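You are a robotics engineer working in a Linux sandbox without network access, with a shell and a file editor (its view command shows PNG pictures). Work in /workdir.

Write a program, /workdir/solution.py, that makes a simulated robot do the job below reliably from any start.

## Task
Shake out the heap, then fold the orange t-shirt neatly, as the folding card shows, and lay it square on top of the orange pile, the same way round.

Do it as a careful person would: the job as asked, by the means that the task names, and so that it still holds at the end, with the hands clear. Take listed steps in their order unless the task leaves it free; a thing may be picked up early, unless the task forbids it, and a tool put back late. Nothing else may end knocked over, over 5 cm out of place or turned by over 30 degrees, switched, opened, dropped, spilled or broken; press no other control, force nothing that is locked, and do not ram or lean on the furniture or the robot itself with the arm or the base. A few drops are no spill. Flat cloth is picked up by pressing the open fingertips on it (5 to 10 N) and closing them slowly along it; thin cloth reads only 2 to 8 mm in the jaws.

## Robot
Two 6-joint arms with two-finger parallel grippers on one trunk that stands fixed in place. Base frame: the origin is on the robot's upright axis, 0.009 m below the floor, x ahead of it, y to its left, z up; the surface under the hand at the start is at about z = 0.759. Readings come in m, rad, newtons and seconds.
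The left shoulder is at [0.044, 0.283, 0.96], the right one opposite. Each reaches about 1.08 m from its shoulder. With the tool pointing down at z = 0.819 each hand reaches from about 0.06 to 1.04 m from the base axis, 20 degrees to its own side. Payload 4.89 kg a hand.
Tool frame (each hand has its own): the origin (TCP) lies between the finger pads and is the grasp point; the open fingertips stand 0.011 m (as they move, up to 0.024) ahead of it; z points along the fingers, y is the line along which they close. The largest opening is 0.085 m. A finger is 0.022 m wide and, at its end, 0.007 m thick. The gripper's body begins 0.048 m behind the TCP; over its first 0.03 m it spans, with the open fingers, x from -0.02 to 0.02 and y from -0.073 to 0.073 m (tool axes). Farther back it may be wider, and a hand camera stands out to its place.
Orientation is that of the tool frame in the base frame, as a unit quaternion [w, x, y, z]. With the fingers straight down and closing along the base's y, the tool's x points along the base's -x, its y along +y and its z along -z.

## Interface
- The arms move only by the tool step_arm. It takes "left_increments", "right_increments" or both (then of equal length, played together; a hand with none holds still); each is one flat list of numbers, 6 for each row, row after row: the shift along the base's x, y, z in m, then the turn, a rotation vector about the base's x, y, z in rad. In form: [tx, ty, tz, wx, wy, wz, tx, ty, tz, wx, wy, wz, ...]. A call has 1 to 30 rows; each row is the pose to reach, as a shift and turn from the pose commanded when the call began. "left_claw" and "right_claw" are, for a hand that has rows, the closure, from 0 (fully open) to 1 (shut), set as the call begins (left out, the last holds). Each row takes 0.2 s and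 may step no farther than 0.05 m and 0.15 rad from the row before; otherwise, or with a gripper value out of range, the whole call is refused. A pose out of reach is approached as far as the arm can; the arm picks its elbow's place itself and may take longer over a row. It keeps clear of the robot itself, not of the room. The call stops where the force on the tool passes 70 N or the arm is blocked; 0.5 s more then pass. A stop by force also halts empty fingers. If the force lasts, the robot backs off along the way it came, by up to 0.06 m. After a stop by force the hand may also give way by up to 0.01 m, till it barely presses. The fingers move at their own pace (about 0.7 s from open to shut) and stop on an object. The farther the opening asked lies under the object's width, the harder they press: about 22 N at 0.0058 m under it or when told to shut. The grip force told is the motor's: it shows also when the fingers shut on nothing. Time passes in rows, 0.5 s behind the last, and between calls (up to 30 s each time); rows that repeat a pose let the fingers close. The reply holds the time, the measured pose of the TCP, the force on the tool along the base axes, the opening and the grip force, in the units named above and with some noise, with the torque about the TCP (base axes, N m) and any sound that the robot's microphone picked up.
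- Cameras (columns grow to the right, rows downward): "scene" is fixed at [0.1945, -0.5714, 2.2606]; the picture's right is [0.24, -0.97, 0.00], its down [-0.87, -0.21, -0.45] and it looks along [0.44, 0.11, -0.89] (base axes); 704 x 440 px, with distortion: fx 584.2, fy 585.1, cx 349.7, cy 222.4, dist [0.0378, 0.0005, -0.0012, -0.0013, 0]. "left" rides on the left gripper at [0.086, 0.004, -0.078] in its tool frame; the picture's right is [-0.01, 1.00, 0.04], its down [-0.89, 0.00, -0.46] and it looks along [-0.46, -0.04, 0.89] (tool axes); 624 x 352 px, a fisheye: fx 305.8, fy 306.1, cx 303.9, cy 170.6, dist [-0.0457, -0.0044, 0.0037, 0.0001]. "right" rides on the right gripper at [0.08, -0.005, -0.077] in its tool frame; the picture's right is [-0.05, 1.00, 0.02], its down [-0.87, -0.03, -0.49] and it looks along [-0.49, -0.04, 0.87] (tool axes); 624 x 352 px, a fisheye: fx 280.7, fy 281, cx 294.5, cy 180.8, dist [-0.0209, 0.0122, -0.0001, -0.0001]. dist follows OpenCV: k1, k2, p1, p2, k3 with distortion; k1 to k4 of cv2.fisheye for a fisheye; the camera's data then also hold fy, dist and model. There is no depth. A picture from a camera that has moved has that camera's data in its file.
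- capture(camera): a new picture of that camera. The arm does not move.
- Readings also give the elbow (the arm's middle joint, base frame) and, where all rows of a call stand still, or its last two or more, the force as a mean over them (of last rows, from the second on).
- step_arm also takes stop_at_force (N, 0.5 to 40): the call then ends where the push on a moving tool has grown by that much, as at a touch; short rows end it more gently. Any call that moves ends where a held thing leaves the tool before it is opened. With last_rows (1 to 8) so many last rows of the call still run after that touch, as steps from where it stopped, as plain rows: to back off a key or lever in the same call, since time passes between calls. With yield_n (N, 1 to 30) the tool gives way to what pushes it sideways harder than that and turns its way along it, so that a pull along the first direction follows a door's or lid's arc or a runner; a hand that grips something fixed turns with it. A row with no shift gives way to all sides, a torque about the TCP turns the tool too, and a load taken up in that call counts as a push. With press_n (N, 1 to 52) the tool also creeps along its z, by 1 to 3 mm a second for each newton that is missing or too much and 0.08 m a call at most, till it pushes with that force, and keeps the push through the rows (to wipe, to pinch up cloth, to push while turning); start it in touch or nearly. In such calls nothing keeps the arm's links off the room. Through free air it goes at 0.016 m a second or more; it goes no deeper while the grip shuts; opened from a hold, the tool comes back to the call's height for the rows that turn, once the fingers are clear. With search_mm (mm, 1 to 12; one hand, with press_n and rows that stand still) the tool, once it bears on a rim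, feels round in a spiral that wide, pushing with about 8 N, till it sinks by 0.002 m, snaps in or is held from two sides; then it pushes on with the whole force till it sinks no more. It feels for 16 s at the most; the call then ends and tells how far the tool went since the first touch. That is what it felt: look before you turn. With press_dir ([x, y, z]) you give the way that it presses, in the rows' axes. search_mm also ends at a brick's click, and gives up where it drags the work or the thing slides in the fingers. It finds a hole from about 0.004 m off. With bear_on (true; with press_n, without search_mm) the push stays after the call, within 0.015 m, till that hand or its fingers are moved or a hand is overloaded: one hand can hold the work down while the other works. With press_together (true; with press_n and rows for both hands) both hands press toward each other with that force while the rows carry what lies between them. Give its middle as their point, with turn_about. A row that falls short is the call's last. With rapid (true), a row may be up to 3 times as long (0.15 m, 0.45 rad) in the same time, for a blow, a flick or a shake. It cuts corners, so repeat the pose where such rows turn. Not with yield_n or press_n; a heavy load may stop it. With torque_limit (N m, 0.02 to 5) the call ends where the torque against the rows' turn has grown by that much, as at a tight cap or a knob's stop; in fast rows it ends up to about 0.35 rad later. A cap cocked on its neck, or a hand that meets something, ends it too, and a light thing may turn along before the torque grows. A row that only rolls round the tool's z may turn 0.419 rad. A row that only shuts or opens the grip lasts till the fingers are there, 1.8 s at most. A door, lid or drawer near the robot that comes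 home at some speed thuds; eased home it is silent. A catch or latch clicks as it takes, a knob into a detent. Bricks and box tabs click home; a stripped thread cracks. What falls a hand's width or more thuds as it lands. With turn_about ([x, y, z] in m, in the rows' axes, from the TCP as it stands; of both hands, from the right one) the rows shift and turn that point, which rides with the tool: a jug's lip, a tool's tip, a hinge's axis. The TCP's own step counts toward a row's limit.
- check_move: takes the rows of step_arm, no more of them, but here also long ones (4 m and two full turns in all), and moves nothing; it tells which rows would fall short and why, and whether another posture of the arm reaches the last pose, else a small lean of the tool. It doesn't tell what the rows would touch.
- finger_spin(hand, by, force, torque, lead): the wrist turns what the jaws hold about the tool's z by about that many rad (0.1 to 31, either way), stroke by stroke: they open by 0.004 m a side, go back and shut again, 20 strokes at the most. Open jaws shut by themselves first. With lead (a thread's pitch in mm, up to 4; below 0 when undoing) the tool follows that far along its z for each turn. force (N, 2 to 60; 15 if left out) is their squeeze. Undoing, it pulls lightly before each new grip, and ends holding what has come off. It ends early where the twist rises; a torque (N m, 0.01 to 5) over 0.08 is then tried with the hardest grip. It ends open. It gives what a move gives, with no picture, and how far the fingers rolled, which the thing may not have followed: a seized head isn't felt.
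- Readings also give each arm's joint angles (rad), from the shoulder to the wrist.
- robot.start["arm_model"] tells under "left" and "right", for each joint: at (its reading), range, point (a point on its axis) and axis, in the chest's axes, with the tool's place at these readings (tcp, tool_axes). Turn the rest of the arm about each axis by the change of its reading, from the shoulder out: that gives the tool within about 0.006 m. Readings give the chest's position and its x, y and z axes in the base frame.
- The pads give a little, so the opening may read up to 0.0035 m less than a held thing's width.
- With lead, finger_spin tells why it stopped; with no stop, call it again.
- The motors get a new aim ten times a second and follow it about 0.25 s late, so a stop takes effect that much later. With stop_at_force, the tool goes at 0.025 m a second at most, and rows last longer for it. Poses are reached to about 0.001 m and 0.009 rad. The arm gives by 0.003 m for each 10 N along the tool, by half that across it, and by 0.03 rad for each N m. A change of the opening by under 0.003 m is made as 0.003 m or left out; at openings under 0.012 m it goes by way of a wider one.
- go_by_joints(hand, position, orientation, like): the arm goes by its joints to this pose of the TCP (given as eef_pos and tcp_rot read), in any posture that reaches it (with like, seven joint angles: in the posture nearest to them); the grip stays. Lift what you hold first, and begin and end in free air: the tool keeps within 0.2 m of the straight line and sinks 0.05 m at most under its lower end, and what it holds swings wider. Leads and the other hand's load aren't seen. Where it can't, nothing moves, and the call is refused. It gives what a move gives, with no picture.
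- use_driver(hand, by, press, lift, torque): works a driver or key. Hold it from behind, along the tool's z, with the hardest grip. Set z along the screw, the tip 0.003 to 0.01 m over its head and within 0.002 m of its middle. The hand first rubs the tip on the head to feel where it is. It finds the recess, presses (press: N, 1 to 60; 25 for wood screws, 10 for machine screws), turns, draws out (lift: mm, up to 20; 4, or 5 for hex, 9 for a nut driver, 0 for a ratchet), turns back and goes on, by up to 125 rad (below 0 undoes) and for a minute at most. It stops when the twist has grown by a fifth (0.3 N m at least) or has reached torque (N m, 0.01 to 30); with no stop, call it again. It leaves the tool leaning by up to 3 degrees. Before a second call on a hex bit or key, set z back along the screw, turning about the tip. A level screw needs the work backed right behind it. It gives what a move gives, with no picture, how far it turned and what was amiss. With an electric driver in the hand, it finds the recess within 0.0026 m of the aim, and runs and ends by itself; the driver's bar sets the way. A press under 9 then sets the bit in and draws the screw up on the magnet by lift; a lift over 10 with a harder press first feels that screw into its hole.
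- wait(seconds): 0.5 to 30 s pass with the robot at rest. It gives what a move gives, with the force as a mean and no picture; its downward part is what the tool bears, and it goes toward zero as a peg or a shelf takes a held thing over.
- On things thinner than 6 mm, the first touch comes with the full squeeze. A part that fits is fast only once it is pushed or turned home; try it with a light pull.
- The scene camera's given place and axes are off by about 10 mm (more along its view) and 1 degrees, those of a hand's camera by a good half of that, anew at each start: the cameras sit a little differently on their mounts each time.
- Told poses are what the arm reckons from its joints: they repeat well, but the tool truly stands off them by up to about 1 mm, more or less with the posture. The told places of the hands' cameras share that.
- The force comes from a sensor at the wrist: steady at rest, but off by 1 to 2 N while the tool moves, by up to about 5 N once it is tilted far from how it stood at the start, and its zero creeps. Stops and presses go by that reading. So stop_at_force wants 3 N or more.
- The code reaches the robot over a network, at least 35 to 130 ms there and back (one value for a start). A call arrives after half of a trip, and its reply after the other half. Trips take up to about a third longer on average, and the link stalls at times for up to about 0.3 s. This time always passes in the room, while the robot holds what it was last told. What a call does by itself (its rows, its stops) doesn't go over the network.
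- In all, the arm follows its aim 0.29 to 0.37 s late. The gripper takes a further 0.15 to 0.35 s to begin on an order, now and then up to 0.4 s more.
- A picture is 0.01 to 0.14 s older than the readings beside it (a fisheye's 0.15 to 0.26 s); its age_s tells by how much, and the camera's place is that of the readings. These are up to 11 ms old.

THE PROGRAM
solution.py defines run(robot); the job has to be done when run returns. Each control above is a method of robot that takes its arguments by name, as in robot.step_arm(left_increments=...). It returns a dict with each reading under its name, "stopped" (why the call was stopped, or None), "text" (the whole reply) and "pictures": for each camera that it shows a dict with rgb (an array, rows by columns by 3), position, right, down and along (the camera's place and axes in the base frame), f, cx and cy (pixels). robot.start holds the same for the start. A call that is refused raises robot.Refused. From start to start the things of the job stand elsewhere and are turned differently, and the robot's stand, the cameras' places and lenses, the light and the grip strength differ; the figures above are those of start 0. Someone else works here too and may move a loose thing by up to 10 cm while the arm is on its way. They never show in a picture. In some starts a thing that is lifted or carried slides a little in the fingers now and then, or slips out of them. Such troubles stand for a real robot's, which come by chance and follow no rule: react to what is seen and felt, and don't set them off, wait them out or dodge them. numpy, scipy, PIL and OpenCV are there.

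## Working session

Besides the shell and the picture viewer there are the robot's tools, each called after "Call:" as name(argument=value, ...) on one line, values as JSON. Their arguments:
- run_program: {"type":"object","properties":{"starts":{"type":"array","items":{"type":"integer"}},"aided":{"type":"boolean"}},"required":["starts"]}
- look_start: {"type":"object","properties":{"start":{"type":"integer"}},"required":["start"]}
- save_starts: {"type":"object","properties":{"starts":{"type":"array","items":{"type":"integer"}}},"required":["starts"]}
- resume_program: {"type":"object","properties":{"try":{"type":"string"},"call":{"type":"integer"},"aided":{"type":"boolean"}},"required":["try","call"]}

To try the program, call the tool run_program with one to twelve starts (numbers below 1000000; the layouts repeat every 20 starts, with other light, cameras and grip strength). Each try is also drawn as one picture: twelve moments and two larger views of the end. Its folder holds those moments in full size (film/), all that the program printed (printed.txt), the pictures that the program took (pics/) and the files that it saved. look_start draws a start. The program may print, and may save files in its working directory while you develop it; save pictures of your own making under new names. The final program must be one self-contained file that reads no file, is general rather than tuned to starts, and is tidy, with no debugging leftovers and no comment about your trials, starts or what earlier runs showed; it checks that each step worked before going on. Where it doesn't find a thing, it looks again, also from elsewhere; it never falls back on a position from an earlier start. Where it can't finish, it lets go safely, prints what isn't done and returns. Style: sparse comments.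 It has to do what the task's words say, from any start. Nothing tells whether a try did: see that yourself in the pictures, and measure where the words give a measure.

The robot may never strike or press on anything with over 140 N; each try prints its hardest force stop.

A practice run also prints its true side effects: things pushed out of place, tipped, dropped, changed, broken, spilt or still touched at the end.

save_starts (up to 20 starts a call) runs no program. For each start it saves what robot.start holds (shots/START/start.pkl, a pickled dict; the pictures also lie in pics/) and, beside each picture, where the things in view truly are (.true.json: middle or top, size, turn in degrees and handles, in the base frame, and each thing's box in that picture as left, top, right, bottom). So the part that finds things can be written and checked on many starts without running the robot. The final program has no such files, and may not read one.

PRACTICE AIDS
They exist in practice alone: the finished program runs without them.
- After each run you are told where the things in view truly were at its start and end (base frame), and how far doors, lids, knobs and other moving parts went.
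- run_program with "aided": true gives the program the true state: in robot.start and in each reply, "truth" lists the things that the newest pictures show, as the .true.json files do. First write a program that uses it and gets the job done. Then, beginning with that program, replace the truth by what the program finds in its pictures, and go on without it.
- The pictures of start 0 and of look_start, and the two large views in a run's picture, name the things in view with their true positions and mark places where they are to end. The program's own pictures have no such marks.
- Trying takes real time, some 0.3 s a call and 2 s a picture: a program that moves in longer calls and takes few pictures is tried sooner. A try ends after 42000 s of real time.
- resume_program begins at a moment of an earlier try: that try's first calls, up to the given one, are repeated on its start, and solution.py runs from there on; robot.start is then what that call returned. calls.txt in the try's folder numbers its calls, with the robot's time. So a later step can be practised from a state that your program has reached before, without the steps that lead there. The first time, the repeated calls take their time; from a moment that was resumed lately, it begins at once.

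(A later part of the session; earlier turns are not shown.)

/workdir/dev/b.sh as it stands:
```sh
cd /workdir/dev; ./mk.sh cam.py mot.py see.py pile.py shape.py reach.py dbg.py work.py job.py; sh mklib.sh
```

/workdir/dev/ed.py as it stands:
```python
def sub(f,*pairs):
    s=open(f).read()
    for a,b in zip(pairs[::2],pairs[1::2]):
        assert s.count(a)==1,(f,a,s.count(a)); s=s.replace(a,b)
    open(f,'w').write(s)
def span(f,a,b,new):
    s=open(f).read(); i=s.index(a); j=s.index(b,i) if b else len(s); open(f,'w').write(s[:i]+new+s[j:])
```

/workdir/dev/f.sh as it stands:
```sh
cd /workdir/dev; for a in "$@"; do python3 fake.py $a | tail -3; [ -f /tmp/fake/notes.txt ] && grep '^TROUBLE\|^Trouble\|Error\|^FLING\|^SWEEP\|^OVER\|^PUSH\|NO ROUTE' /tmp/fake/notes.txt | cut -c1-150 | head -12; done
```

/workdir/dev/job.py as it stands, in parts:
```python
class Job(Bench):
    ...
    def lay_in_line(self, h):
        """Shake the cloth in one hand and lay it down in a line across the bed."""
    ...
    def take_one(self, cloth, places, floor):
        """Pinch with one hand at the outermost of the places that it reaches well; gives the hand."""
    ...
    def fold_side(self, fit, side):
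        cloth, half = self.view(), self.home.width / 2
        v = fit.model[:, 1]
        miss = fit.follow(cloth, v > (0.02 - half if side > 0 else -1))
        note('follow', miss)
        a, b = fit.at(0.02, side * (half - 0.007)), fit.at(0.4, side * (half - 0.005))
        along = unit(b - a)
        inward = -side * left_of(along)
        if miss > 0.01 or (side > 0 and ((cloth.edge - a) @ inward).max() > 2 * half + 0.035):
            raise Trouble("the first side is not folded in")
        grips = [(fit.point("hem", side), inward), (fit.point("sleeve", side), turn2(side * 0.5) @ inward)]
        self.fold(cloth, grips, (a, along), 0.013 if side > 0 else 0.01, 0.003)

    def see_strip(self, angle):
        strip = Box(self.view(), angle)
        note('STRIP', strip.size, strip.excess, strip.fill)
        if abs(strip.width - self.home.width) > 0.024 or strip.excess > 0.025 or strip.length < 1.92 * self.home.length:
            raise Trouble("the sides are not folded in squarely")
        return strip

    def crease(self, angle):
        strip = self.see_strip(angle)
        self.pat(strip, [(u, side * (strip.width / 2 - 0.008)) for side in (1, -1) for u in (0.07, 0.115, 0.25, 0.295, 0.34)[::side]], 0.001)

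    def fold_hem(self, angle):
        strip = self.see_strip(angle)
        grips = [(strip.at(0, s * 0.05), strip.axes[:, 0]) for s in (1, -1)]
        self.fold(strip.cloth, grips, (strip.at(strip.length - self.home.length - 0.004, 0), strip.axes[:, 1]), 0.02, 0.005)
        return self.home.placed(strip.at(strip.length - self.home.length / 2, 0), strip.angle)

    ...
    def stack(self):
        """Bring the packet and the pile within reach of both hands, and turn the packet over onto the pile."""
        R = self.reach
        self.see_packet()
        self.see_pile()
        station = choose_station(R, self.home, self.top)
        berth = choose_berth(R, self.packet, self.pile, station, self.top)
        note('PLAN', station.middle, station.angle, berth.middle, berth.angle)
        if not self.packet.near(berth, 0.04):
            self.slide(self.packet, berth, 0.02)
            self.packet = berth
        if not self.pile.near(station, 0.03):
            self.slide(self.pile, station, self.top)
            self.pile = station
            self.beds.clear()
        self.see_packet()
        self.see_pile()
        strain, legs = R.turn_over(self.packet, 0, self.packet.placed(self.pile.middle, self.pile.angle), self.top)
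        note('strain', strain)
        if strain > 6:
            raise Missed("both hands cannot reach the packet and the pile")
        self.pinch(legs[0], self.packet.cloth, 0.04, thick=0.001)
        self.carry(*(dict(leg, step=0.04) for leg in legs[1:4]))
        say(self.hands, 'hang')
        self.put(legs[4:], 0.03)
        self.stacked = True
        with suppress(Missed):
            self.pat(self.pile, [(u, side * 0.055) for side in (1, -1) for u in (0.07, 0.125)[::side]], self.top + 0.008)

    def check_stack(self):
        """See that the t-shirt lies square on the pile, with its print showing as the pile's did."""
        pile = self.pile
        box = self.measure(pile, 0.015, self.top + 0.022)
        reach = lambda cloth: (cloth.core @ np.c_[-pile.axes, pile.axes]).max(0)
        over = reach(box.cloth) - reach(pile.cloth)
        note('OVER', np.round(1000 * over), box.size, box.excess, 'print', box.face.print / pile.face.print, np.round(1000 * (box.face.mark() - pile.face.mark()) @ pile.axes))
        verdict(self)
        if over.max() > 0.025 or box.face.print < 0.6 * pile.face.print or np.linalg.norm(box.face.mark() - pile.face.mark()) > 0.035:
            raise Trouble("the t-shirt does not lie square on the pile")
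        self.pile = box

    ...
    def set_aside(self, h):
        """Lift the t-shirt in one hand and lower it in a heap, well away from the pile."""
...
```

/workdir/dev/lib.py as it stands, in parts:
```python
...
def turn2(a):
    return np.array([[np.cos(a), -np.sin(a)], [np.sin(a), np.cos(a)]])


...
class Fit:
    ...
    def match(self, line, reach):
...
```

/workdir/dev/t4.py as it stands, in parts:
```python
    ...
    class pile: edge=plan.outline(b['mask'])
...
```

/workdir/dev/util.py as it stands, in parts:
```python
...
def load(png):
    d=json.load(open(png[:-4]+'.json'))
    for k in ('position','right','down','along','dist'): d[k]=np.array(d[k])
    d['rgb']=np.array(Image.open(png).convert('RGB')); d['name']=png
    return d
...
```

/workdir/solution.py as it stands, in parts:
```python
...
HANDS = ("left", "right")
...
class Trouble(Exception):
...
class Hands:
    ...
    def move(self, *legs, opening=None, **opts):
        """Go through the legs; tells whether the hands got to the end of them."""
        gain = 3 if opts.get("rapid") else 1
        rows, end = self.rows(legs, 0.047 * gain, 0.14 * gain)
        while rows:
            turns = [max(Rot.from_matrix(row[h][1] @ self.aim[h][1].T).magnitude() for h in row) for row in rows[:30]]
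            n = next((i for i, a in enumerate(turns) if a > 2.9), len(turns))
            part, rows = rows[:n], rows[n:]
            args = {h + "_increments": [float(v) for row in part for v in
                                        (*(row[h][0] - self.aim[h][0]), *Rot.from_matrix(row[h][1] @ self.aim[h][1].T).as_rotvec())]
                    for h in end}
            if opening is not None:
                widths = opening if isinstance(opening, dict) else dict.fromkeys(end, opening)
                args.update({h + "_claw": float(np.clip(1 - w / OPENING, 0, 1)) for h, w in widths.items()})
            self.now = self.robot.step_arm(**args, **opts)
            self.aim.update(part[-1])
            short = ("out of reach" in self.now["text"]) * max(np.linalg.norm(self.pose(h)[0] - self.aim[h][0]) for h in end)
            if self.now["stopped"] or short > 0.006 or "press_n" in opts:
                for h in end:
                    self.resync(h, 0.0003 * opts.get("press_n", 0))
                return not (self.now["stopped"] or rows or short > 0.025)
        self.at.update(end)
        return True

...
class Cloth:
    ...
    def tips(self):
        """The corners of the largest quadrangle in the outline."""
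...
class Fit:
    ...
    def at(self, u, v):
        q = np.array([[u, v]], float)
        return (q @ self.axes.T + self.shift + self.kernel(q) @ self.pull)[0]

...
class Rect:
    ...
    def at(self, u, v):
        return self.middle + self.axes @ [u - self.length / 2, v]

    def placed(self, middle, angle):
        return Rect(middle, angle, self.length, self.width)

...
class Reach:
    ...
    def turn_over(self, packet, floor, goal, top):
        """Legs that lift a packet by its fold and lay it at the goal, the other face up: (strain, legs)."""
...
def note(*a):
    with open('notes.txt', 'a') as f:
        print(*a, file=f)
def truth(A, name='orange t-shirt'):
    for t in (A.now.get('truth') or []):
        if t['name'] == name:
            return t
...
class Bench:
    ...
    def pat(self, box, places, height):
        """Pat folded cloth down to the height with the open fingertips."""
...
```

View /workdir/pics/a.png

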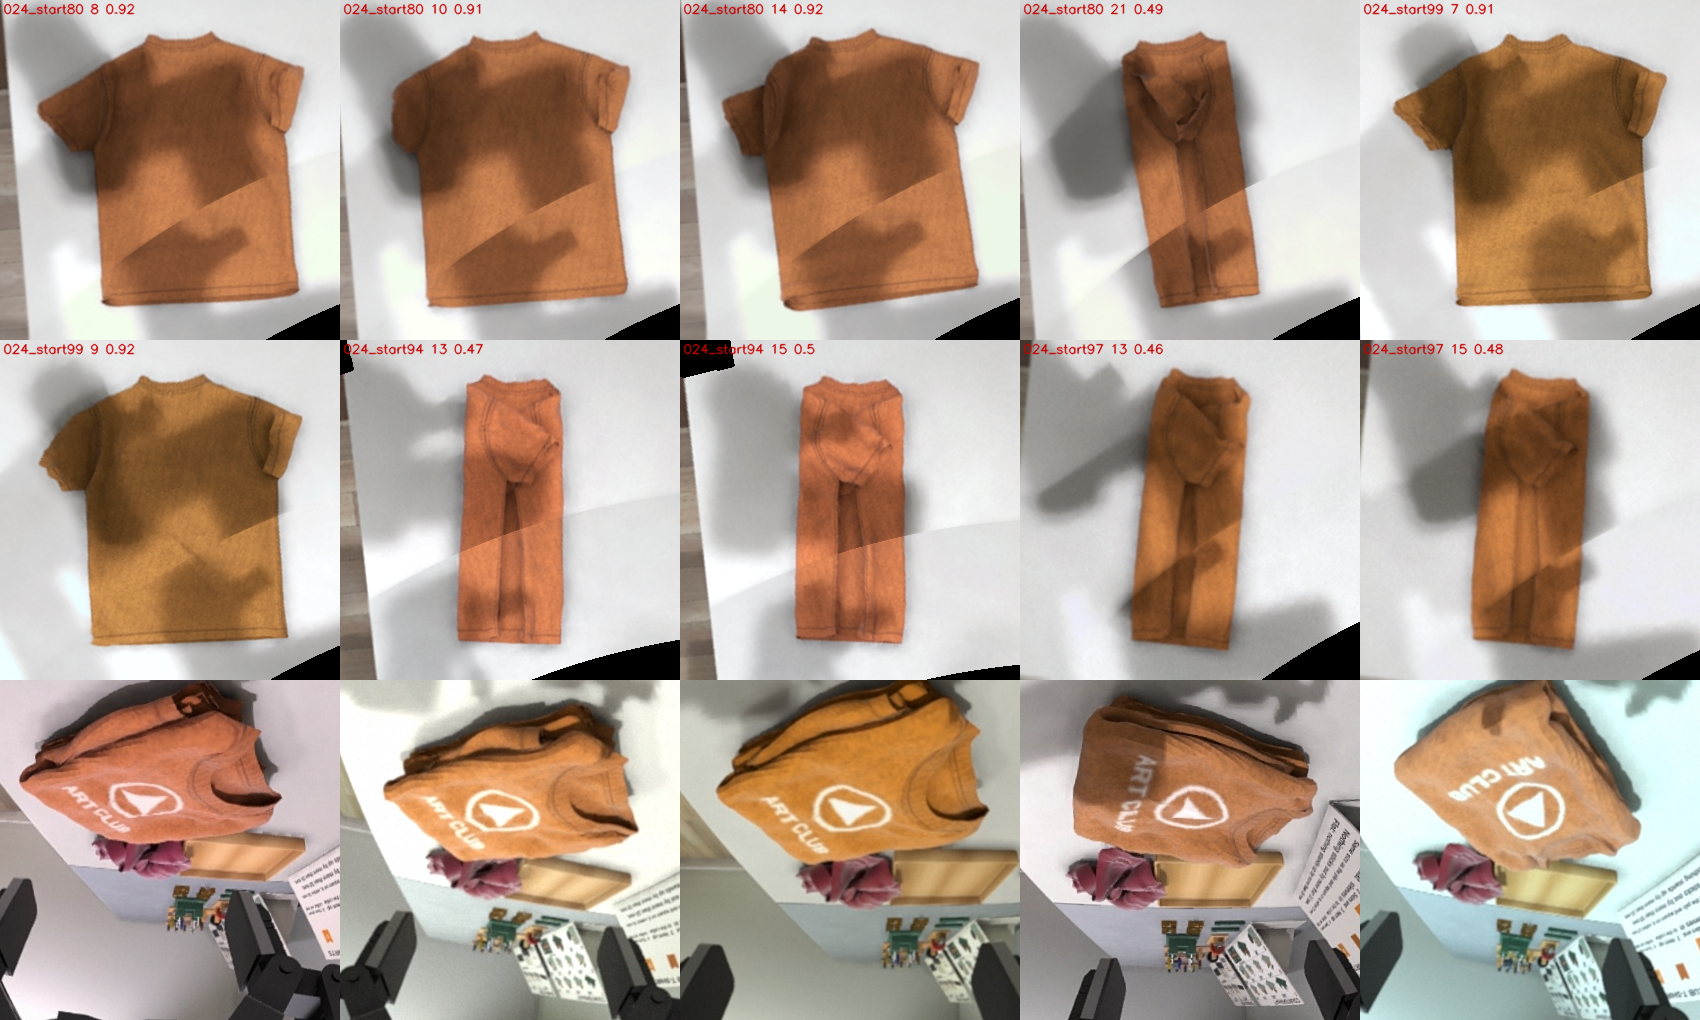

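```bash
cd /workdir/dev && cat > t18.py <<'E'
import re,glob,numpy as np,sys,pickle
for f in sorted(g for p in sys.argv[1:] for g in glob.glob(f'/workdir/runs/{p}*/notes.txt')):
    out=[]
    for l in open(f):
        m=re.search(r'view (v\d+_box)',l)
        if m: n=len(pickle.load(open(f[:-9]+m[1]+'.pkl','rb'))['pics'])
        m=re.match(r'BOX \[(.*?)\] (\S+) \[(.*?)\]',l)
        if m: out.append(('P' if float(l.split()[-1])>20 else 's')+'%dx%d'%tuple(np.round(1000*np.array(m[3].split(),float)))+'/%d'%n)
        if l.startswith('OVER'): out.append('<')
        if l.startswith('TOP'): out.append('top%.0f rms%.1f'%(1000*float(l.split()[1]),1000*float(l.split()[3])))
    print(f.split('/')[-2][9:],*out)
E
python3 t18.py 024; cat t8.py; grep -n 'v2[0-9]_box' ../runs/024_start98/notes.txt | cut -c1-60
```

```text
80 P170x210/5 P171x206/5 P212x177/5 top34 rms0.8 s208x171/5 P210x173/5 s211x171/5 P207x172/5 P222x178/5 < P215x181/5
81 P209x171/5 P210x173/5 top33 rms0.9 s206x160/5 P211x174/5 s208x165/3 P212x171/5 P224x175/5 < P225x170/5
83 P210x173/5 P208x175/5 P210x174/5 top40 rms0.4 s204x167/5 P210x175/5 s208x174/3 P212x171/5 P225x184/5 < P224x177/5 P223x176/5 P221x178/5
84 P208x172/5 P210x175/5 top36 rms0.2 s207x170/3 P210x174/5 s207x171/3 P213x172/5 P225x176/5 < P224x174/5
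85 P209x173/5 P212x177/5 top35 rms0.7 s216x168/5 P211x174/5 s217x169/5 P215x172/5 P232x177/5 < P231x174/5 P233x174/5
88 P201x174/5 P202x175/5 P210x174/5 top33 rms0.6 s215x164/3 P211x174/5 s217x165/3 P213x170/5 P235x175/5 < P231x174/5 P233x173/5
92 P215x176/5 P213x176/5 P211x173/5 top39 rms0.5 s211x167/3 P209x173/5 s212x167/3 P212x173/5 P226x175/5 < P224x173/5
93 P212x175/5 P209x174/5 P211x176/5 top35 rms0.4 s206x167/5 P211x175/5 s208x170/5 P211x173/5 P227x173/5 < P228x170/5 P227x173/5
94 P206x169/5 P209x170/5 P211x175/5 top34 rms0.4 s206x177/5 P211x174/5 s207x178/5 P214x172/5 P225x193/5 < P227x182/5 P226x182/5
97 P202x170/5 P196x175/5 P210x174/5 top31 rms0.5 s210x169/5 P216x176/5 s210x168/5 P215x170/5 P235x177/5 < P233x173/5 P237x172/5
98 P163x210/5 P168x202/5 P213x174/5 top34 rms0.3 s216x170/5 P212x174/5 s214x171/5 P207x173/5 P240x183/5 < P232x183/5 P235x184/5 P236x184/5
99 P207x173/5 P211x176/5 top32 rms0.6 s207x172/5 P212x176/5 s209x173/3 P214x172/5 P224x179/5 < P223x175/5 P225x174/5
import sys
from util import *
from lib import *
run=sys.argv[1]; S,T=survey(run); ims=[]
for n in sys.argv[2:]:
    f=glob.glob(f'/workdir/runs/{run}/v{n}_*.pkl')[0]; V=pickle.load(open(f,'rb')); c=V['c']; plan=Plan(c-0.17,c+0.17,0.001)
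    C=find_cloth(plan,V['pics'],T.z+0.015,T)
    B=Box(C,0); print(B.middle,B.angle,B.size,B.excess,B.fill)
    P=[np.array(t['corners'])[:,:2] for t in V['all'] if 'corners' in t and 't-shirt' in t['name']]
    for p in V['pics']: ims.append(paint(plan,mosaic(plan,[p],T.z+0.015,T)[0],[C.edge]+P))
    ims.append((np.clip(warmth_maps(plan,V['pics'],T.z+0.015,T).min(0),0,.6)*400).astype(np.uint8))
grid(ims,4)
107:== view v21_box area 0.0359 print 0 real 2125 sim 335.8 
111:== view v22_box area 0.0357 print 8870 real 2139 sim 350
127:== view v25_box area 0.0435 print 13720 real 2802 sim 40
135:== view v27_box area 0.0417 print 13628 real 2870 sim 42
142:== view v29_box area 0.0421 print 13610 real 2935 sim 44
```

```bash
cd /workdir/dev && sed -i 's/grid(ims,4)/grid(ims,6)/; s/Plan(c-0.17,c+0.17,0.001)/Plan(c-0.17,c+0.17,0.00115)/' t8.py && python3 t8.py 024_start98 22 25
```

```text
[ 0.4719342  -0.36459256] 0.425669478325607 [0.17369243 0.20679975] 0.007290147873041974 0.9937651657834555
[ 0.47336519 -0.36603781] 0.45888981730441875 [0.18368098 0.23981284] 0.00617046920069538 0.9881282815116099
```

View /workdir/pics/a.png

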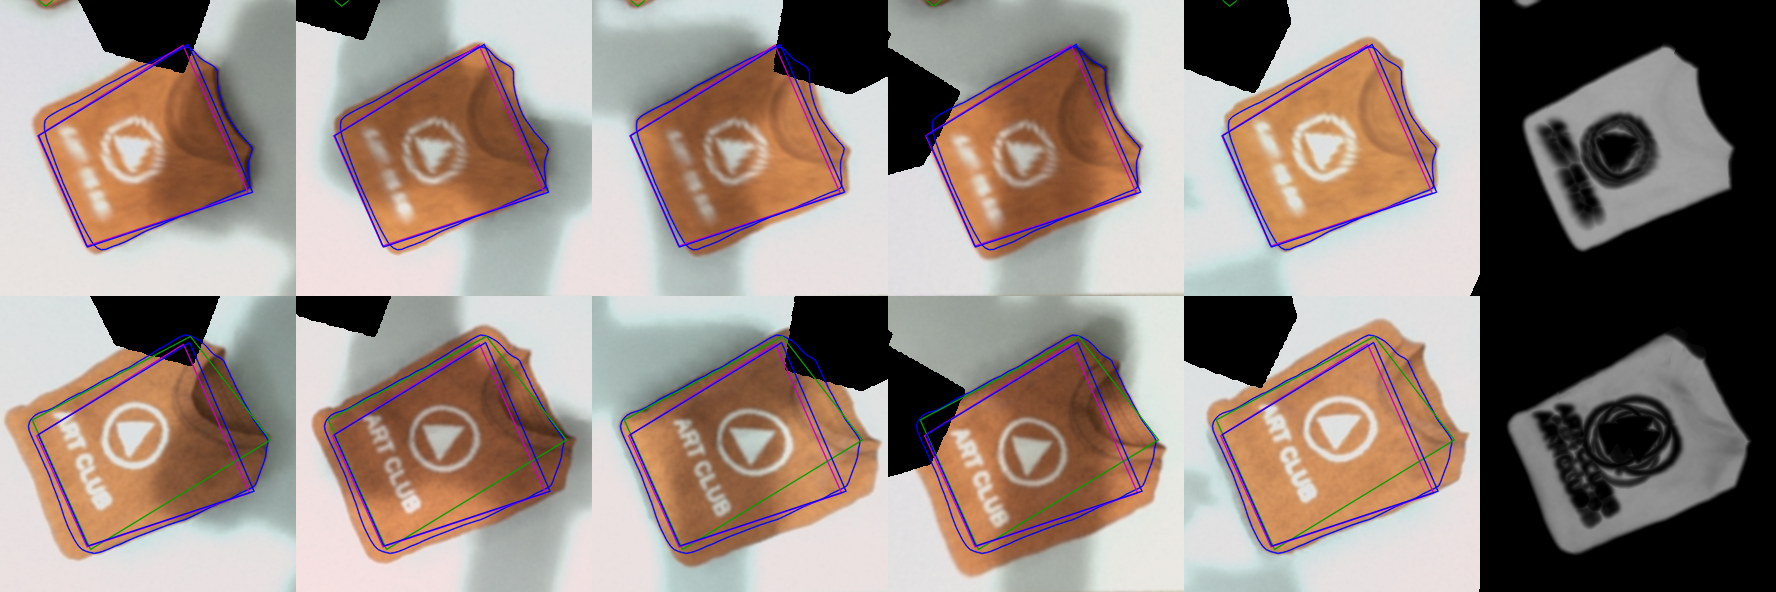

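```bash
cd /workdir/dev && cat > t19.py <<'E'
import re,glob,numpy as np,sys,pickle
from lib import turn2
for f in sorted(g for p in sys.argv[1:] for g in glob.glob(f'/workdir/runs/{p}*/notes.txt')):
    out=[]; L=open(f).read().split('\n')
    for i,l in enumerate(L):
        if l.startswith(('OVER','PACKET')):
            m=re.match(r'BOX \[(.*?)\] (\S+) \[(.*?)\]',L[i-1]); A=turn2(float(m[2])); c=np.array(m[1].split(),float); s=np.array(m[3].split(),float)
            o=np.array(eval(re.search(r'own (\[\[.*?\]\])',L[i-2])[1]))[:2,:2]; n=np.array(eval(re.search(r'neck (\[.*?\])',L[i-2])[1]))[:2]
            out.append('%s len %d foot-neck %d hem-neck %s'%(l[:4],1000*s[0],1000*((n-c)@A[:,0]+s[0]/2),np.round(1000*(o-n)@A[:,0]).astype(int)))
    print(f.split('/')[-2][9:],' | '.join(out[-2:]))
E
python3 t19.py 024 021
```

```text
66 PACK len 207 foot-neck 205 hem-neck [-4  0] | OVER len 228 foot-neck 223 hem-neck [-46 -33]
67 PACK len 206 foot-neck 205 hem-neck [-7 -3] | OVER len 228 foot-neck 224 hem-neck [-46 -40]
69 PACK len 215 foot-neck 206 hem-neck [8 8] | OVER len 223 foot-neck 217 hem-neck [-13  -6]
70 PACK len 211 foot-neck 212 hem-neck [-22  -4] | OVER len 231 foot-neck 226 hem-neck [-63 -55]
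71 PACK len 209 foot-neck 208 hem-neck [-6 -4] | OVER len 231 foot-neck 226 hem-neck [-55 -46]
72 PACK len 209 foot-neck 210 hem-neck [ -7 -25] | OVER len 231 foot-neck 227 hem-neck [-32 -68]
74 PACK len 212 foot-neck 209 hem-neck [-4 -4] | OVER len 227 foot-neck 222 hem-neck [-29 -23]
75 PACK len 211 foot-neck 206 hem-neck [  0 -30] | OVER len 224 foot-neck 219 hem-neck [-35 -46]
76 PACK len 211 foot-neck 208 hem-neck [ 5 -8] | OVER len 225 foot-neck 217 hem-neck [-26 -28]
78 PACK len 211 foot-neck 208 hem-neck [-12 -10] | OVER len 232 foot-neck 226 hem-neck [-30 -42]
79 
82 PACK len 210 foot-neck 205 hem-neck [-2  0] | OVER len 221 foot-neck 219 hem-neck [-16 -33]
80 PACK len 211 foot-neck 208 hem-neck [-17 -15] | OVER len 222 foot-neck 222 hem-neck [-28 -29]
81 PACK len 208 foot-neck 206 hem-neck [-1 -7] | OVER len 224 foot-neck 222 hem-neck [-29 -33]
83 PACK len 208 foot-neck 203 hem-neck [4 1] | OVER len 225 foot-neck 220 hem-neck [-22 -24]
84 PACK len 207 foot-neck 207 hem-neck [-13  -9] | OVER len 225 foot-neck 223 hem-neck [-20 -25]
85 PACK len 217 foot-neck 217 hem-neck [-22 -25] | OVER len 232 foot-neck 230 hem-neck [-39 -54]
88 PACK len 217 foot-neck 216 hem-neck [-14 -36] | OVER len 235 foot-neck 234 hem-neck [-54 -53]
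92 PACK len 212 foot-neck 210 hem-neck [-3 -6] | OVER len 226 foot-neck 223 hem-neck [-28 -26]
93 PACK len 208 foot-neck 208 hem-neck [-13  -5] | OVER len 227 foot-neck 222 hem-neck [-34 -39]
94 PACK len 207 foot-neck 208 hem-neck [-9  3] | OVER len 225 foot-neck 221 hem-neck [-41 -25]
97 PACK len 210 foot-neck 212 hem-neck [-10 -18] | OVER len 235 foot-neck 234 hem-neck [-44 -43]
98 PACK len 214 foot-neck 216 hem-neck [-27 -61] | OVER len 240 foot-neck 237 hem-neck [-44 -75]
99 PACK len 209 foot-neck 206 hem-neck [-2 -9] | OVER len 224 foot-neck 222 hem-neck [-33 -38]
```

```bash
cd /workdir/dev && python3 - <<'E'
from ed import *
sub('job.py',
"fit.at(0.02, side * (half - 0.007)), fit.at(0.4, side * (half - 0.005))","fit.at(0.02, side * (half - 0.013)), fit.at(0.4, side * (half - 0.004))",
"strip.length - self.home.length - 0.004","strip.length - self.home.length + 0.002",
"abs(strip.width - self.home.width) > 0.024","abs(strip.width + 0.01 - self.home.width) > 0.024",
'''        strip = self.see_strip(angle)
        self.pat(strip, [(u, side * (strip.width / 2 - 0.008)) for side in (1, -1) for u in (0.07, 0.115, 0.25, 0.295, 0.34)[::side]], 0.001)
''','''        """Pat both side folds flat, so that they hold while the t-shirt is turned over."""
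        strip = self.see_strip(angle)
        along, across = ((strip.cloth.edge - strip.at(0, 0)) @ strip.axes).T
        rim = lambda u, side: side * ((side * across[np.abs(along - u) < 0.02]).max() - 0.005)
        self.pat(strip, [(u, rim(u, side)) for side in (1, -1) for u in (0.056, 0.085, 0.12, 0.25, 0.295, 0.34)[::side]], 0.001)
''',
'''        strain, legs = R.turn_over(self.packet, 0, self.packet.placed(self.pile.middle, self.pile.angle), self.top)
''','''        goal = self.packet.placed(self.pile.at(0.003 + self.packet.length / 2, 0), self.pile.angle)
        strain, legs = R.turn_over(self.packet, 0, goal, self.top)
''',
"if over.max() > 0.025 or","if over.max() > 0.021 or")
E
python3 - <<'E'
import glob,json
for k in range(20):
    t=[t for f in glob.glob(f'/workdir/shots/{k}/pics/*.true.json') for t in json.load(open(f))['things'] if t['name']=='orange t-shirt']
    print(k,t and t[0]['centre'][:2],end='; ')
E
cat > fault.py <<'E'


import inspect
def faulty(robot, job):
    mid = [t for t in robot.start['truth'] if t['name'] == 'orange t-shirt'][0]['centre'][:2]
    kind, where, nth, frac, hands = min(FAULTS, key=lambda f: np.linalg.norm(np.subtract(f[0], mid)))[1]
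    note('FAULT', kind, where, nth, frac, hands)
    real, count = robot.step_arm, [0]
    def step_arm(**a):
        names = [f.function for f in inspect.stack(0)]
        if kind != 'slip' or not all(w in names for w in where):
            return real(**a)
        count[0] += 1
        if count[0] != nth:
            return real(**a)
        rows = {h: np.reshape(a.pop(h + '_increments'), (-1, 6)) for h in HANDS if h + '_increments' in a}
        n = len(next(iter(rows.values()))); k = max(1, min(n - 1, int(frac * n)))
        rows = {h: np.vstack([np.zeros(6), r] + [r[-1]] * max(0, k + 9 - n)) for h, r in rows.items()}
        note('SLIP', k, n)
        for i, j, claw in ((0, k, None), (k, k + 5, 0.8), (k + 5, 99, 1.0)):
            b = {h + '_increments': [float(v) for r in R[i + 1:j + 1] for v in (*(r[:3] - R[i, :3]), *(Rot.from_rotvec(r[3:]) * Rot.from_rotvec(R[i, 3:]).inv()).as_rotvec())] for h, R in rows.items()}
            out = real(**a, **b, **({h + '_claw': claw for h in hands} if claw else {}))
        return out
    class Proxy:
        pass
    p = Proxy(); p.step_arm = step_arm; p.capture = robot.capture
    job.hands.robot = p
    if kind == 'fail':
        method = getattr(job, where)
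        def once(*a):
            setattr(job, where, method)
            raise Trouble('injected')
        setattr(job, where, once)
    if kind == 'line':
        method = job.shake_out
        def once(legs, cloth, edge):
            job.shake_out = method
            job.lay_in_line(job.take_one(cloth, [cloth.tips()[nth]], 0))
        job.shake_out = once
    if kind == 'drop':
        method = job.shake_out
        def once(legs, cloth, edge):
            job.shake_out = method
            job.set_aside(job.take_one(cloth, [cloth.middle + 0.01], 0))
        job.shake_out = once
plain_init = Job.__init__
def init(self, robot):
    plain_init(self, robot); faulty(robot, self)
Job.__init__ = init
E
cat > mkfault.py <<'E'
import glob,json,sys
def build(F):
    out=[]
    for k,f in F.items():
        t=[t for g in glob.glob(f'/workdir/shots/{k%20}/pics/*.true.json') for t in json.load(open(g))['things'] if t['name']=='orange t-shirt']
        out.append((t[0]['centre'][:2],f))
    open('/workdir/solution.py','a').write(f'\nFAULTS = {out!r}\n'+open('fault.py').read()); compile(open('/workdir/solution.py').read(),'s','exec'); print(sorted(F))
E
sh b.sh; sh f.sh 2 | cut -c1-120; sh b.sh; python3 - <<'E'
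from mkfault import *
L,R,B=('left',),('right',),('left','right')
build({100:('slip',('shake_out','shake'),1,0.3,L),
102:('slip',('lay_by_hem','lift','carry'),1,0.6,R),
104:('slip',('fold_side','carry'),1,0.45,R),
106:('slip',('fold_side','carry'),2,0.5,L),
107:('slip',('fold_hem','carry'),1,0.45,L),
109:('slip',('stack','carry'),1,0.35,R),
110:('slip',('stack','carry'),1,0.8,B),
111:('fail','check_stack',0,0,()),
113:('line','',0,0,()),
114:('line','',2,0,()),
115:('drop','',0,0,()),
116:('fail','see_packet',0,0,())})
E
```

```text
0 [0.8, -0.05]; 1 [0.742, 0.011]; 2 [0.776, -0.144]; 3 [0.722, 0.014]; 4 [0.737, 0.188]; 5 [0.744, -0.053]; 6 [0.809, -0.059]; 7 [0.864, -0.165]; 8 [0.706, 0.231]; 9 [0.713, 0.055]; 10 [0.773, -0.133]; 11 [0.749, -0.07]; 12 [0.706, 0.205]; 13 [0.783, 0.036]; 14 [0.783, -0.22]; 15 [0.811, 0.252]; 16 [0.807, 0.24]; 17 [0.859, -0.137]; 18 [0.864, -0.203]; 19 [0.73, 0.12]; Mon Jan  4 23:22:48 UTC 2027
Done: the t-shirt lies folded on the orange pile.
sim 360.5999999999998
SWEEP 1 0.5480000000000002 0.0
OVER [3. 0. 0. 5.] [0.192 0.163] 0.0013208333303979993 print 0.8876262626262627 [ 1. -0.]
PUSH [-73. 118.] -0.27 [0.192 0.164]
PUSH [0. 2.] 0.01 [0.191 0.164]
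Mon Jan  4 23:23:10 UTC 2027
[100, 102, 104, 106, 107, 109, 110, 111, 113, 114, 115, 116]
```

Call:
run_program(starts=[100,102,104,106,107,109,110,111,113,114,115,116], aided=true)

```text
start 100: the program ran to its end; ended at 498 s after 265 calls; force stops 0; side effects: none; picture: runs/025_start100/film.png
truly, at the start (base frame, m): orange t-shirt middle [0.8, -0.05, 0.791], its own corners (two of the hem, then the upper outer ends) [[0.872, -0.017, 0.761], [0.807, -0.051, 0.761], [0.718, 0.024, 0.76], [0.879, -0.102, 0.76]], the middle of its top edge [0.713, -0.06, 0.764], 20% lying open
truly, at the end (base frame, m): orange t-shirt middle [0.639, -0.561, 0.807], its own corners (two of the hem, then the upper outer ends) [[0.716, -0.621, 0.805], [0.68, -0.662, 0.804], [0.7, -0.549, 0.805], [0.615, -0.603, 0.808]], the middle of its top edge [0.707, -0.646, 0.801], 26% lying open; folded orange t-shirt middle [0.644, -0.567, 0.785]; folded orange t-shirt middle [0.645, -0.57, 0.768]
truly, parts that move: door lever turns from 0 (shut) to 40 (open) degrees: -0 at the start, -0 to -0 on the way, -0 at the end; light switch rocker turns from -7 (shut) to 7 (open) degrees: 7 at the start, 7 to 7 on the way, 7 at the end
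Done: the t-shirt lies folded on the orange pile.

start 102: the program ran to its end; ended at 521 s after 289 calls; force stops 0; side effects: none; picture: runs/025_start102/film.png
truly, at the start (base frame, m): orange t-shirt middle [0.776, -0.144, 0.781], its own corners (two of the hem, then the upper outer ends) [[0.855, -0.15, 0.751], [0.782, -0.148, 0.75], [0.74, -0.039, 0.75], [0.82, -0.227, 0.75]], the middle of its top edge [0.696, -0.11, 0.754], 21% lying open; light switch rocker middle [1.002, -0.14, 1.192], turned to 7.0 degrees (shut -7.0, open 7.0)
truly, at the end (base frame, m): orange t-shirt middle [0.542, -0.656, 0.796], its own corners (two of the hem, then the upper outer ends) [[0.658, -0.674, 0.79], [0.603, -0.757, 0.79], [0.576, -0.642, 0.792], [0.532, -0.716, 0.797]], the middle of its top edge [0.644, -0.715, 0.791], 27% lying open; folded orange t-shirt middle [0.549, -0.661, 0.775]; folded orange t-shirt middle [0.551, -0.664, 0.758]
truly, parts that move: light switch rocker turns from -7 (shut) to 7 (open) degrees: 7 at the start, 7 to 7 on the way, 7 at the end; door lever turns from 0 (shut) to 40 (open) degrees: -0 at the start, -0 to -0 on the way, -0 at the end
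Done: the t-shirt lies folded on the orange pile.

start 104: the program ran to its end; ended at 722 s after 367 calls; force stops 0; side effects: none; picture: runs/025_start104/film.png
truly, at the start (base frame, m): orange t-shirt middle [0.737, 0.188, 0.773], its own corners (two of the hem, then the upper outer ends) [[0.816, 0.179, 0.743], [0.743, 0.183, 0.743], [0.705, 0.294, 0.743], [0.778, 0.103, 0.743]], the middle of its top edge [0.658, 0.225, 0.747], 20% lying open
truly, at the end (base frame, m): orange t-shirt middle [0.375, -0.435, 0.789], its own corners (two of the hem, then the upper outer ends) [[0.469, -0.429, 0.792], [0.451, -0.496, 0.786], [0.409, -0.407, 0.793], [0.427, -0.443, 0.804]], the middle of its top edge [0.481, -0.466, 0.784], 27% lying open; folded orange t-shirt middle [0.388, -0.437, 0.768]; folded orange t-shirt middle [0.388, -0.438, 0.75]
truly, parts that move: light switch rocker turns from -7 (shut) to 7 (open) degrees: 7 at the start, 7 to 7 on the way, 7 at the end; door lever turns from 0 (shut) to 40 (open) degrees: -0 at the start, -0 to -0 on the way, -0 at the end
Done: the t-shirt lies folded on the orange pile.

start 106: the program ran to its end; ended at 661 s after 339 calls; force stops 0; side effects: none; picture: runs/025_start106/film.png
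truly, at the start (base frame, m): orange t-shirt middle [0.809, -0.059, 0.774], its own corners (two of the hem, then the upper outer ends) [[0.888, -0.048, 0.743], [0.816, -0.062, 0.743], [0.753, 0.036, 0.743], [0.869, -0.131, 0.743]], the middle of its top edge [0.724, -0.042, 0.747], 21% lying open; door lever middle [1.061, 0.356, 1.013], turned to -0.0 degrees (shut 0.0, open 40.0)
truly, at the end (base frame, m): orange t-shirt middle [0.434, -0.616, 0.789], its own corners (two of the hem, then the upper outer ends) [[0.525, -0.589, 0.788], [0.53, -0.645, 0.788], [0.453, -0.556, 0.788], [0.498, -0.589, 0.792]], the middle of its top edge [0.549, -0.607, 0.784], 25% lying open; folded orange t-shirt middle [0.448, -0.617, 0.768]; folded orange t-shirt middle [0.448, -0.619, 0.751]
truly, parts that move: door lever turns from 0 (shut) to 40 (open) degrees: -0 at the start, -0 to -0 on the way, -0 at the end; light switch rocker turns from -7 (shut) to 7 (open) degrees: 7 at the start, 7 to 7 on the way, 7 at the end
Done: the t-shirt lies folded on the orange pile.

start 107: the program ran to its end; ended at 852 s after 418 calls; force stops 0; side effects: none; picture: runs/025_start107/film.png
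truly, at the start (base frame, m): orange t-shirt middle [0.863, -0.165, 0.772], its own corners (two of the hem, then the upper outer ends) [[0.939, -0.19, 0.741], [0.869, -0.171, 0.741], [0.855, -0.055, 0.741], [0.885, -0.257, 0.741]], the middle of its top edge [0.794, -0.112, 0.745], 20% lying open; folded orange t-shirt middle [0.586, -0.693, 0.77]; light switch rocker middle [1.055, -0.174, 1.183], turned to 7.0 degrees (shut -7.0, open 7.0); folded orange t-shirt middle [0.586, -0.693, 0.75]
truly, at the end (base frame, m): orange t-shirt middle [0.567, -0.691, 0.787], its own corners (two of the hem, then the upper outer ends) [[0.647, -0.632, 0.788], [0.667, -0.68, 0.791], [0.568, -0.631, 0.785], [0.612, -0.717, 0.788]], the middle of its top edge [0.67, -0.631, 0.783], 26% lying open; folded orange t-shirt middle [0.585, -0.69, 0.767]; folded orange t-shirt middle [0.586, -0.691, 0.749]
truly, parts that move: light switch rocker turns from -7 (shut) to 7 (open) degrees: 7 at the start, 7 to 7 on the way, 7 at the end; door lever turns from 0 (shut) to 40 (open) degrees: -0 at the start, -0 to -0 on the way, -0 at the end
Done: the t-shirt lies folded on the orange pile.

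start 109: the program crashed; ended at 1131 s after 593 calls; force stops 0; side effects: none; picture: runs/025_start109/film.png
truly, at the start (base frame, m): orange t-shirt middle [0.713, 0.055, 0.789], its own corners (two of the hem, then the upper outer ends) [[0.789, 0.033, 0.759], [0.718, 0.049, 0.759], [0.699, 0.164, 0.759], [0.739, -0.036, 0.759]], the middle of its top edge [0.642, 0.104, 0.763], 21% lying open; door lever middle [0.999, 0.488, 1.028], turned to -0.0 degrees (shut 0.0, open 40.0)
truly, at the end (base frame, m): orange t-shirt middle [0.47, -0.071, 0.763], its own corners (two of the hem, then the upper outer ends) [[0.672, -0.202, 0.759], [0.678, 0.082, 0.759], [0.351, 0.157, 0.767], [0.37, -0.31, 0.777]], the middle of its top edge [0.38, -0.067, 0.774], 85% lying open; light switch rocker middle [0.988, 0.075, 1.2], turned to 7.0 degrees (shut -7.0, open 7.0)
truly, parts that move: door lever turns from 0 (shut) to 40 (open) degrees: -0 at the start, -0 to -0 on the way, -0 at the end; light switch rocker turns from -7 (shut) to 7 (open) degrees: 7 at the start, 7 to 7 on the way, 7 at the end
Traceback (most recent call last):
  File "solution.py", line 1606, in run
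    job.work()
    ~~~~~~~~^^
  File "solution.py", line 1578, in work
    self.fold_up()
    ~~~~~~~~~~~~^^
  File "solution.py", line 1532, in fold_up
    fit = self.spread_out()
  File "solution.py", line 1392, in spread_out
    overtime(self)
    ~~~~~~~~^^^^^^
  File "solution.py", line 985, in overtime
    raise RuntimeError('overtime')
RuntimeError: overtime

start 110: the program ran to its end; ended at 1124 s after 602 calls; force stops 0; side effects: none; picture: runs/025_start110/film.png
truly, at the start (base frame, m): orange t-shirt middle [0.773, -0.133, 0.787], its own corners (two of the hem, then the upper outer ends) [[0.849, -0.158, 0.757], [0.778, -0.139, 0.757], [0.765, -0.023, 0.757], [0.795, -0.224, 0.757]], the middle of its top edge [0.704, -0.08, 0.761], 21% lying open; folded orange t-shirt middle [0.512, -0.65, 0.786]; folded orange t-shirt middle [0.512, -0.65, 0.766]
truly, at the end (base frame, m): orange t-shirt middle [0.498, -0.641, 0.804], its own corners (two of the hem, then the upper outer ends) [[0.593, -0.66, 0.804], [0.586, -0.694, 0.804], [0.519, -0.649, 0.797], [0.525, -0.678, 0.819]], the middle of its top edge [0.606, -0.677, 0.8], 26% lying open; folded orange t-shirt middle [0.51, -0.642, 0.782]; folded orange t-shirt middle [0.511, -0.645, 0.764]
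truly, parts that move: light switch rocker turns from -7 (shut) to 7 (open) degrees: 7 at the start, 7 to 7 on the way, 7 at the end; door lever turns from 0 (shut) to 40 (open) degrees: -0 at the start, -0 to -0 on the way, -0 at the end
Done: the t-shirt lies folded on the orange pile.

start 111: the program ran to its end; ended at 1062 s after 542 calls; force stops 0; side effects: none; picture: runs/025_start111/film.png
truly, at the start (base frame, m): orange t-shirt middle [0.749, -0.07, 0.781], its own corners (two of the hem, then the upper outer ends) [[0.824, -0.044, 0.75], [0.757, -0.072, 0.75], [0.675, 0.011, 0.75], [0.823, -0.129, 0.75]], the middle of its top edge [0.663, -0.072, 0.754], 20% lying open
truly, at the end (base frame, m): orange t-shirt middle [0.521, -0.597, 0.794], its own corners (two of the hem, then the upper outer ends) [[0.626, -0.573, 0.792], [0.618, -0.642, 0.788], [0.55, -0.539, 0.795], [0.551, -0.665, 0.807]], the middle of its top edge [0.634, -0.593, 0.79], 26% lying open; folded orange t-shirt middle [0.529, -0.601, 0.774]; folded orange t-shirt middle [0.529, -0.603, 0.757]
truly, parts that move: light switch rocker turns from -7 (shut) to 7 (open) degrees: 7 at the start, 7 to 7 on the way, 7 at the end; door lever turns from 0 (shut) to 40 (open) degrees: -0 at the start, -0 to -0 on the way, -0 at the end
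Done: the t-shirt lies folded on the orange pile.

start 113: the program ran to its end; ended at 1073 s after 536 calls; force stops 0; side effects: none; picture: runs/025_start113/film.png
truly, at the start (base frame, m): orange t-shirt middle [0.783, 0.036, 0.782], its own corners (two of the hem, then the upper outer ends) [[0.862, 0.032, 0.752], [0.789, 0.032, 0.752], [0.744, 0.139, 0.752], [0.829, -0.046, 0.752]], the middle of its top edge [0.702, 0.067, 0.756], 21% lying open
truly, at the end (base frame, m): orange t-shirt middle [0.535, -0.527, 0.802], its own corners (two of the hem, then the upper outer ends) [[0.585, -0.534, 0.801], [0.555, -0.603, 0.794], [0.603, -0.485, 0.803], [0.566, -0.528, 0.806]], the middle of its top edge [0.645, -0.6, 0.791], 26% lying open; folded orange t-shirt middle [0.546, -0.535, 0.778]; folded orange t-shirt middle [0.546, -0.536, 0.759]
truly, parts that move: light switch rocker turns from -7 (shut) to 7 (open) degrees: 7 at the start, 7 to 7 on the way, 7 at the end; door lever turns from 0 (shut) to 40 (open) degrees: -0 at the start, -0 to -0 on the way, -0 at the end
Done: the t-shirt lies folded on the orange pile.

start 114: the program ran to its end; ended at 611 s after 322 calls; force stops 0; side effects: none; picture: runs/025_start114/film.png
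truly, at the start (base frame, m): orange t-shirt middle [0.783, -0.22, 0.779], its own corners (two of the hem, then the upper outer ends) [[0.861, -0.23, 0.749], [0.789, -0.225, 0.749], [0.751, -0.115, 0.749], [0.823, -0.306, 0.749]], the middle of its top edge [0.704, -0.184, 0.753], 20% lying open; light switch rocker middle [1.003, -0.246, 1.19], turned to 7.0 degrees (shut -7.0, open 7.0)
truly, at the end (base frame, m): orange t-shirt middle [0.497, -0.827, 0.794], its own corners (two of the hem, then the upper outer ends) [[0.555, -0.744, 0.797], [0.605, -0.813, 0.792], [0.507, -0.76, 0.79], [0.549, -0.846, 0.801]], the middle of its top edge [0.591, -0.762, 0.79], 27% lying open; folded orange t-shirt middle [0.507, -0.817, 0.773]; folded orange t-shirt middle [0.509, -0.818, 0.756]
truly, parts that move: light switch rocker turns from -7 (shut) to 7 (open) degrees: 7 at the start, 7 to 7 on the way, 7 at the end; door lever turns from 0 (shut) to 40 (open) degrees: -0 at the start, -0 to -0 on the way, -0 at the end
Done: the t-shirt lies folded on the orange pile.

start 115: the program ran to its end; ended at 646 s after 340 calls; force stops 0; side effects: none; picture: runs/025_start115/film.png
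truly, at the start (base frame, m): orange t-shirt middle [0.811, 0.252, 0.783], its own corners (two of the hem, then the upper outer ends) [[0.877, 0.297, 0.753], [0.819, 0.253, 0.752], [0.719, 0.312, 0.752], [0.897, 0.214, 0.752]], the middle of its top edge [0.728, 0.229, 0.756], 20% lying open; folded orange t-shirt middle [0.602, -0.38, 0.781]; folded orange t-shirt middle [0.602, -0.38, 0.761]; door lever middle [0.997, 0.635, 1.022], turned to -0.0 degrees (shut 0.0, open 40.0)
truly, at the end (base frame, m): orange t-shirt middle [0.59, -0.384, 0.798], its own corners (two of the hem, then the upper outer ends) [[0.648, -0.349, 0.808], [0.674, -0.38, 0.798], [0.654, -0.396, 0.804], [0.652, -0.424, 0.806]], the middle of its top edge [0.698, -0.341, 0.794], 27% lying open; folded orange t-shirt middle [0.597, -0.378, 0.778]; folded orange t-shirt middle [0.598, -0.379, 0.76]; red drape middle [0.498, -0.632, 0.77], its own corners [[0.463, -0.621, 0.752], [0.427, -0.695, 0.768], [0.578, -0.681, 0.752], [0.508, -0.542, 0.752]], 28% lying open
truly, parts that move: door lever turns from 0 (shut) to 40 (open) degrees: -0 at the start, -0 to -0 on the way, -0 at the end; light switch rocker turns from -7 (shut) to 7 (open) degrees: 7 at the start, 7 to 7 on the way, 7 at the end
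Done: the t-shirt lies folded on the orange pile.

start 116: the program ran to its end; ended at 785 s after 398 calls; force stops 0; side effects: none; picture: runs/025_start116/film.png
truly, at the start (base frame, m): orange t-shirt middle [0.807, 0.24, 0.788], its own corners (two of the hem, then the upper outer ends) [[0.878, 0.275, 0.758], [0.815, 0.239, 0.758], [0.723, 0.311, 0.758], [0.888, 0.191, 0.758]], the middle of its top edge [0.721, 0.228, 0.762], 20% lying open; folded orange t-shirt middle [0.571, -0.373, 0.786]; folded orange t-shirt middle [0.571, -0.373, 0.766]
truly, at the end (base frame, m): orange t-shirt middle [0.554, -0.375, 0.805], its own corners (two of the hem, then the upper outer ends) [[0.626, -0.303, 0.812], [0.639, -0.357, 0.816], [0.58, -0.321, 0.809], [0.607, -0.412, 0.803]], the middle of its top edge [0.654, -0.318, 0.801], 27% lying open; folded orange t-shirt middle [0.569, -0.371, 0.784]; folded orange t-shirt middle [0.57, -0.372, 0.765]; red drape middle [0.469, -0.636, 0.775], its own corners [[0.435, -0.623, 0.757], [0.396, -0.696, 0.774], [0.548, -0.687, 0.757], [0.483, -0.545, 0.757]], 28% lying open
truly, parts that move: light switch rocker turns from -7 (shut) to 7 (open) degrees: 7 at the start, 7 to 7 on the way, 7 at the end; door lever turns from 0 (shut) to 40 (open) degrees: -0 at the start, -0 to -0 on the way, -0 at the end
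Done: the t-shirt lies folded on the orange pile.
```

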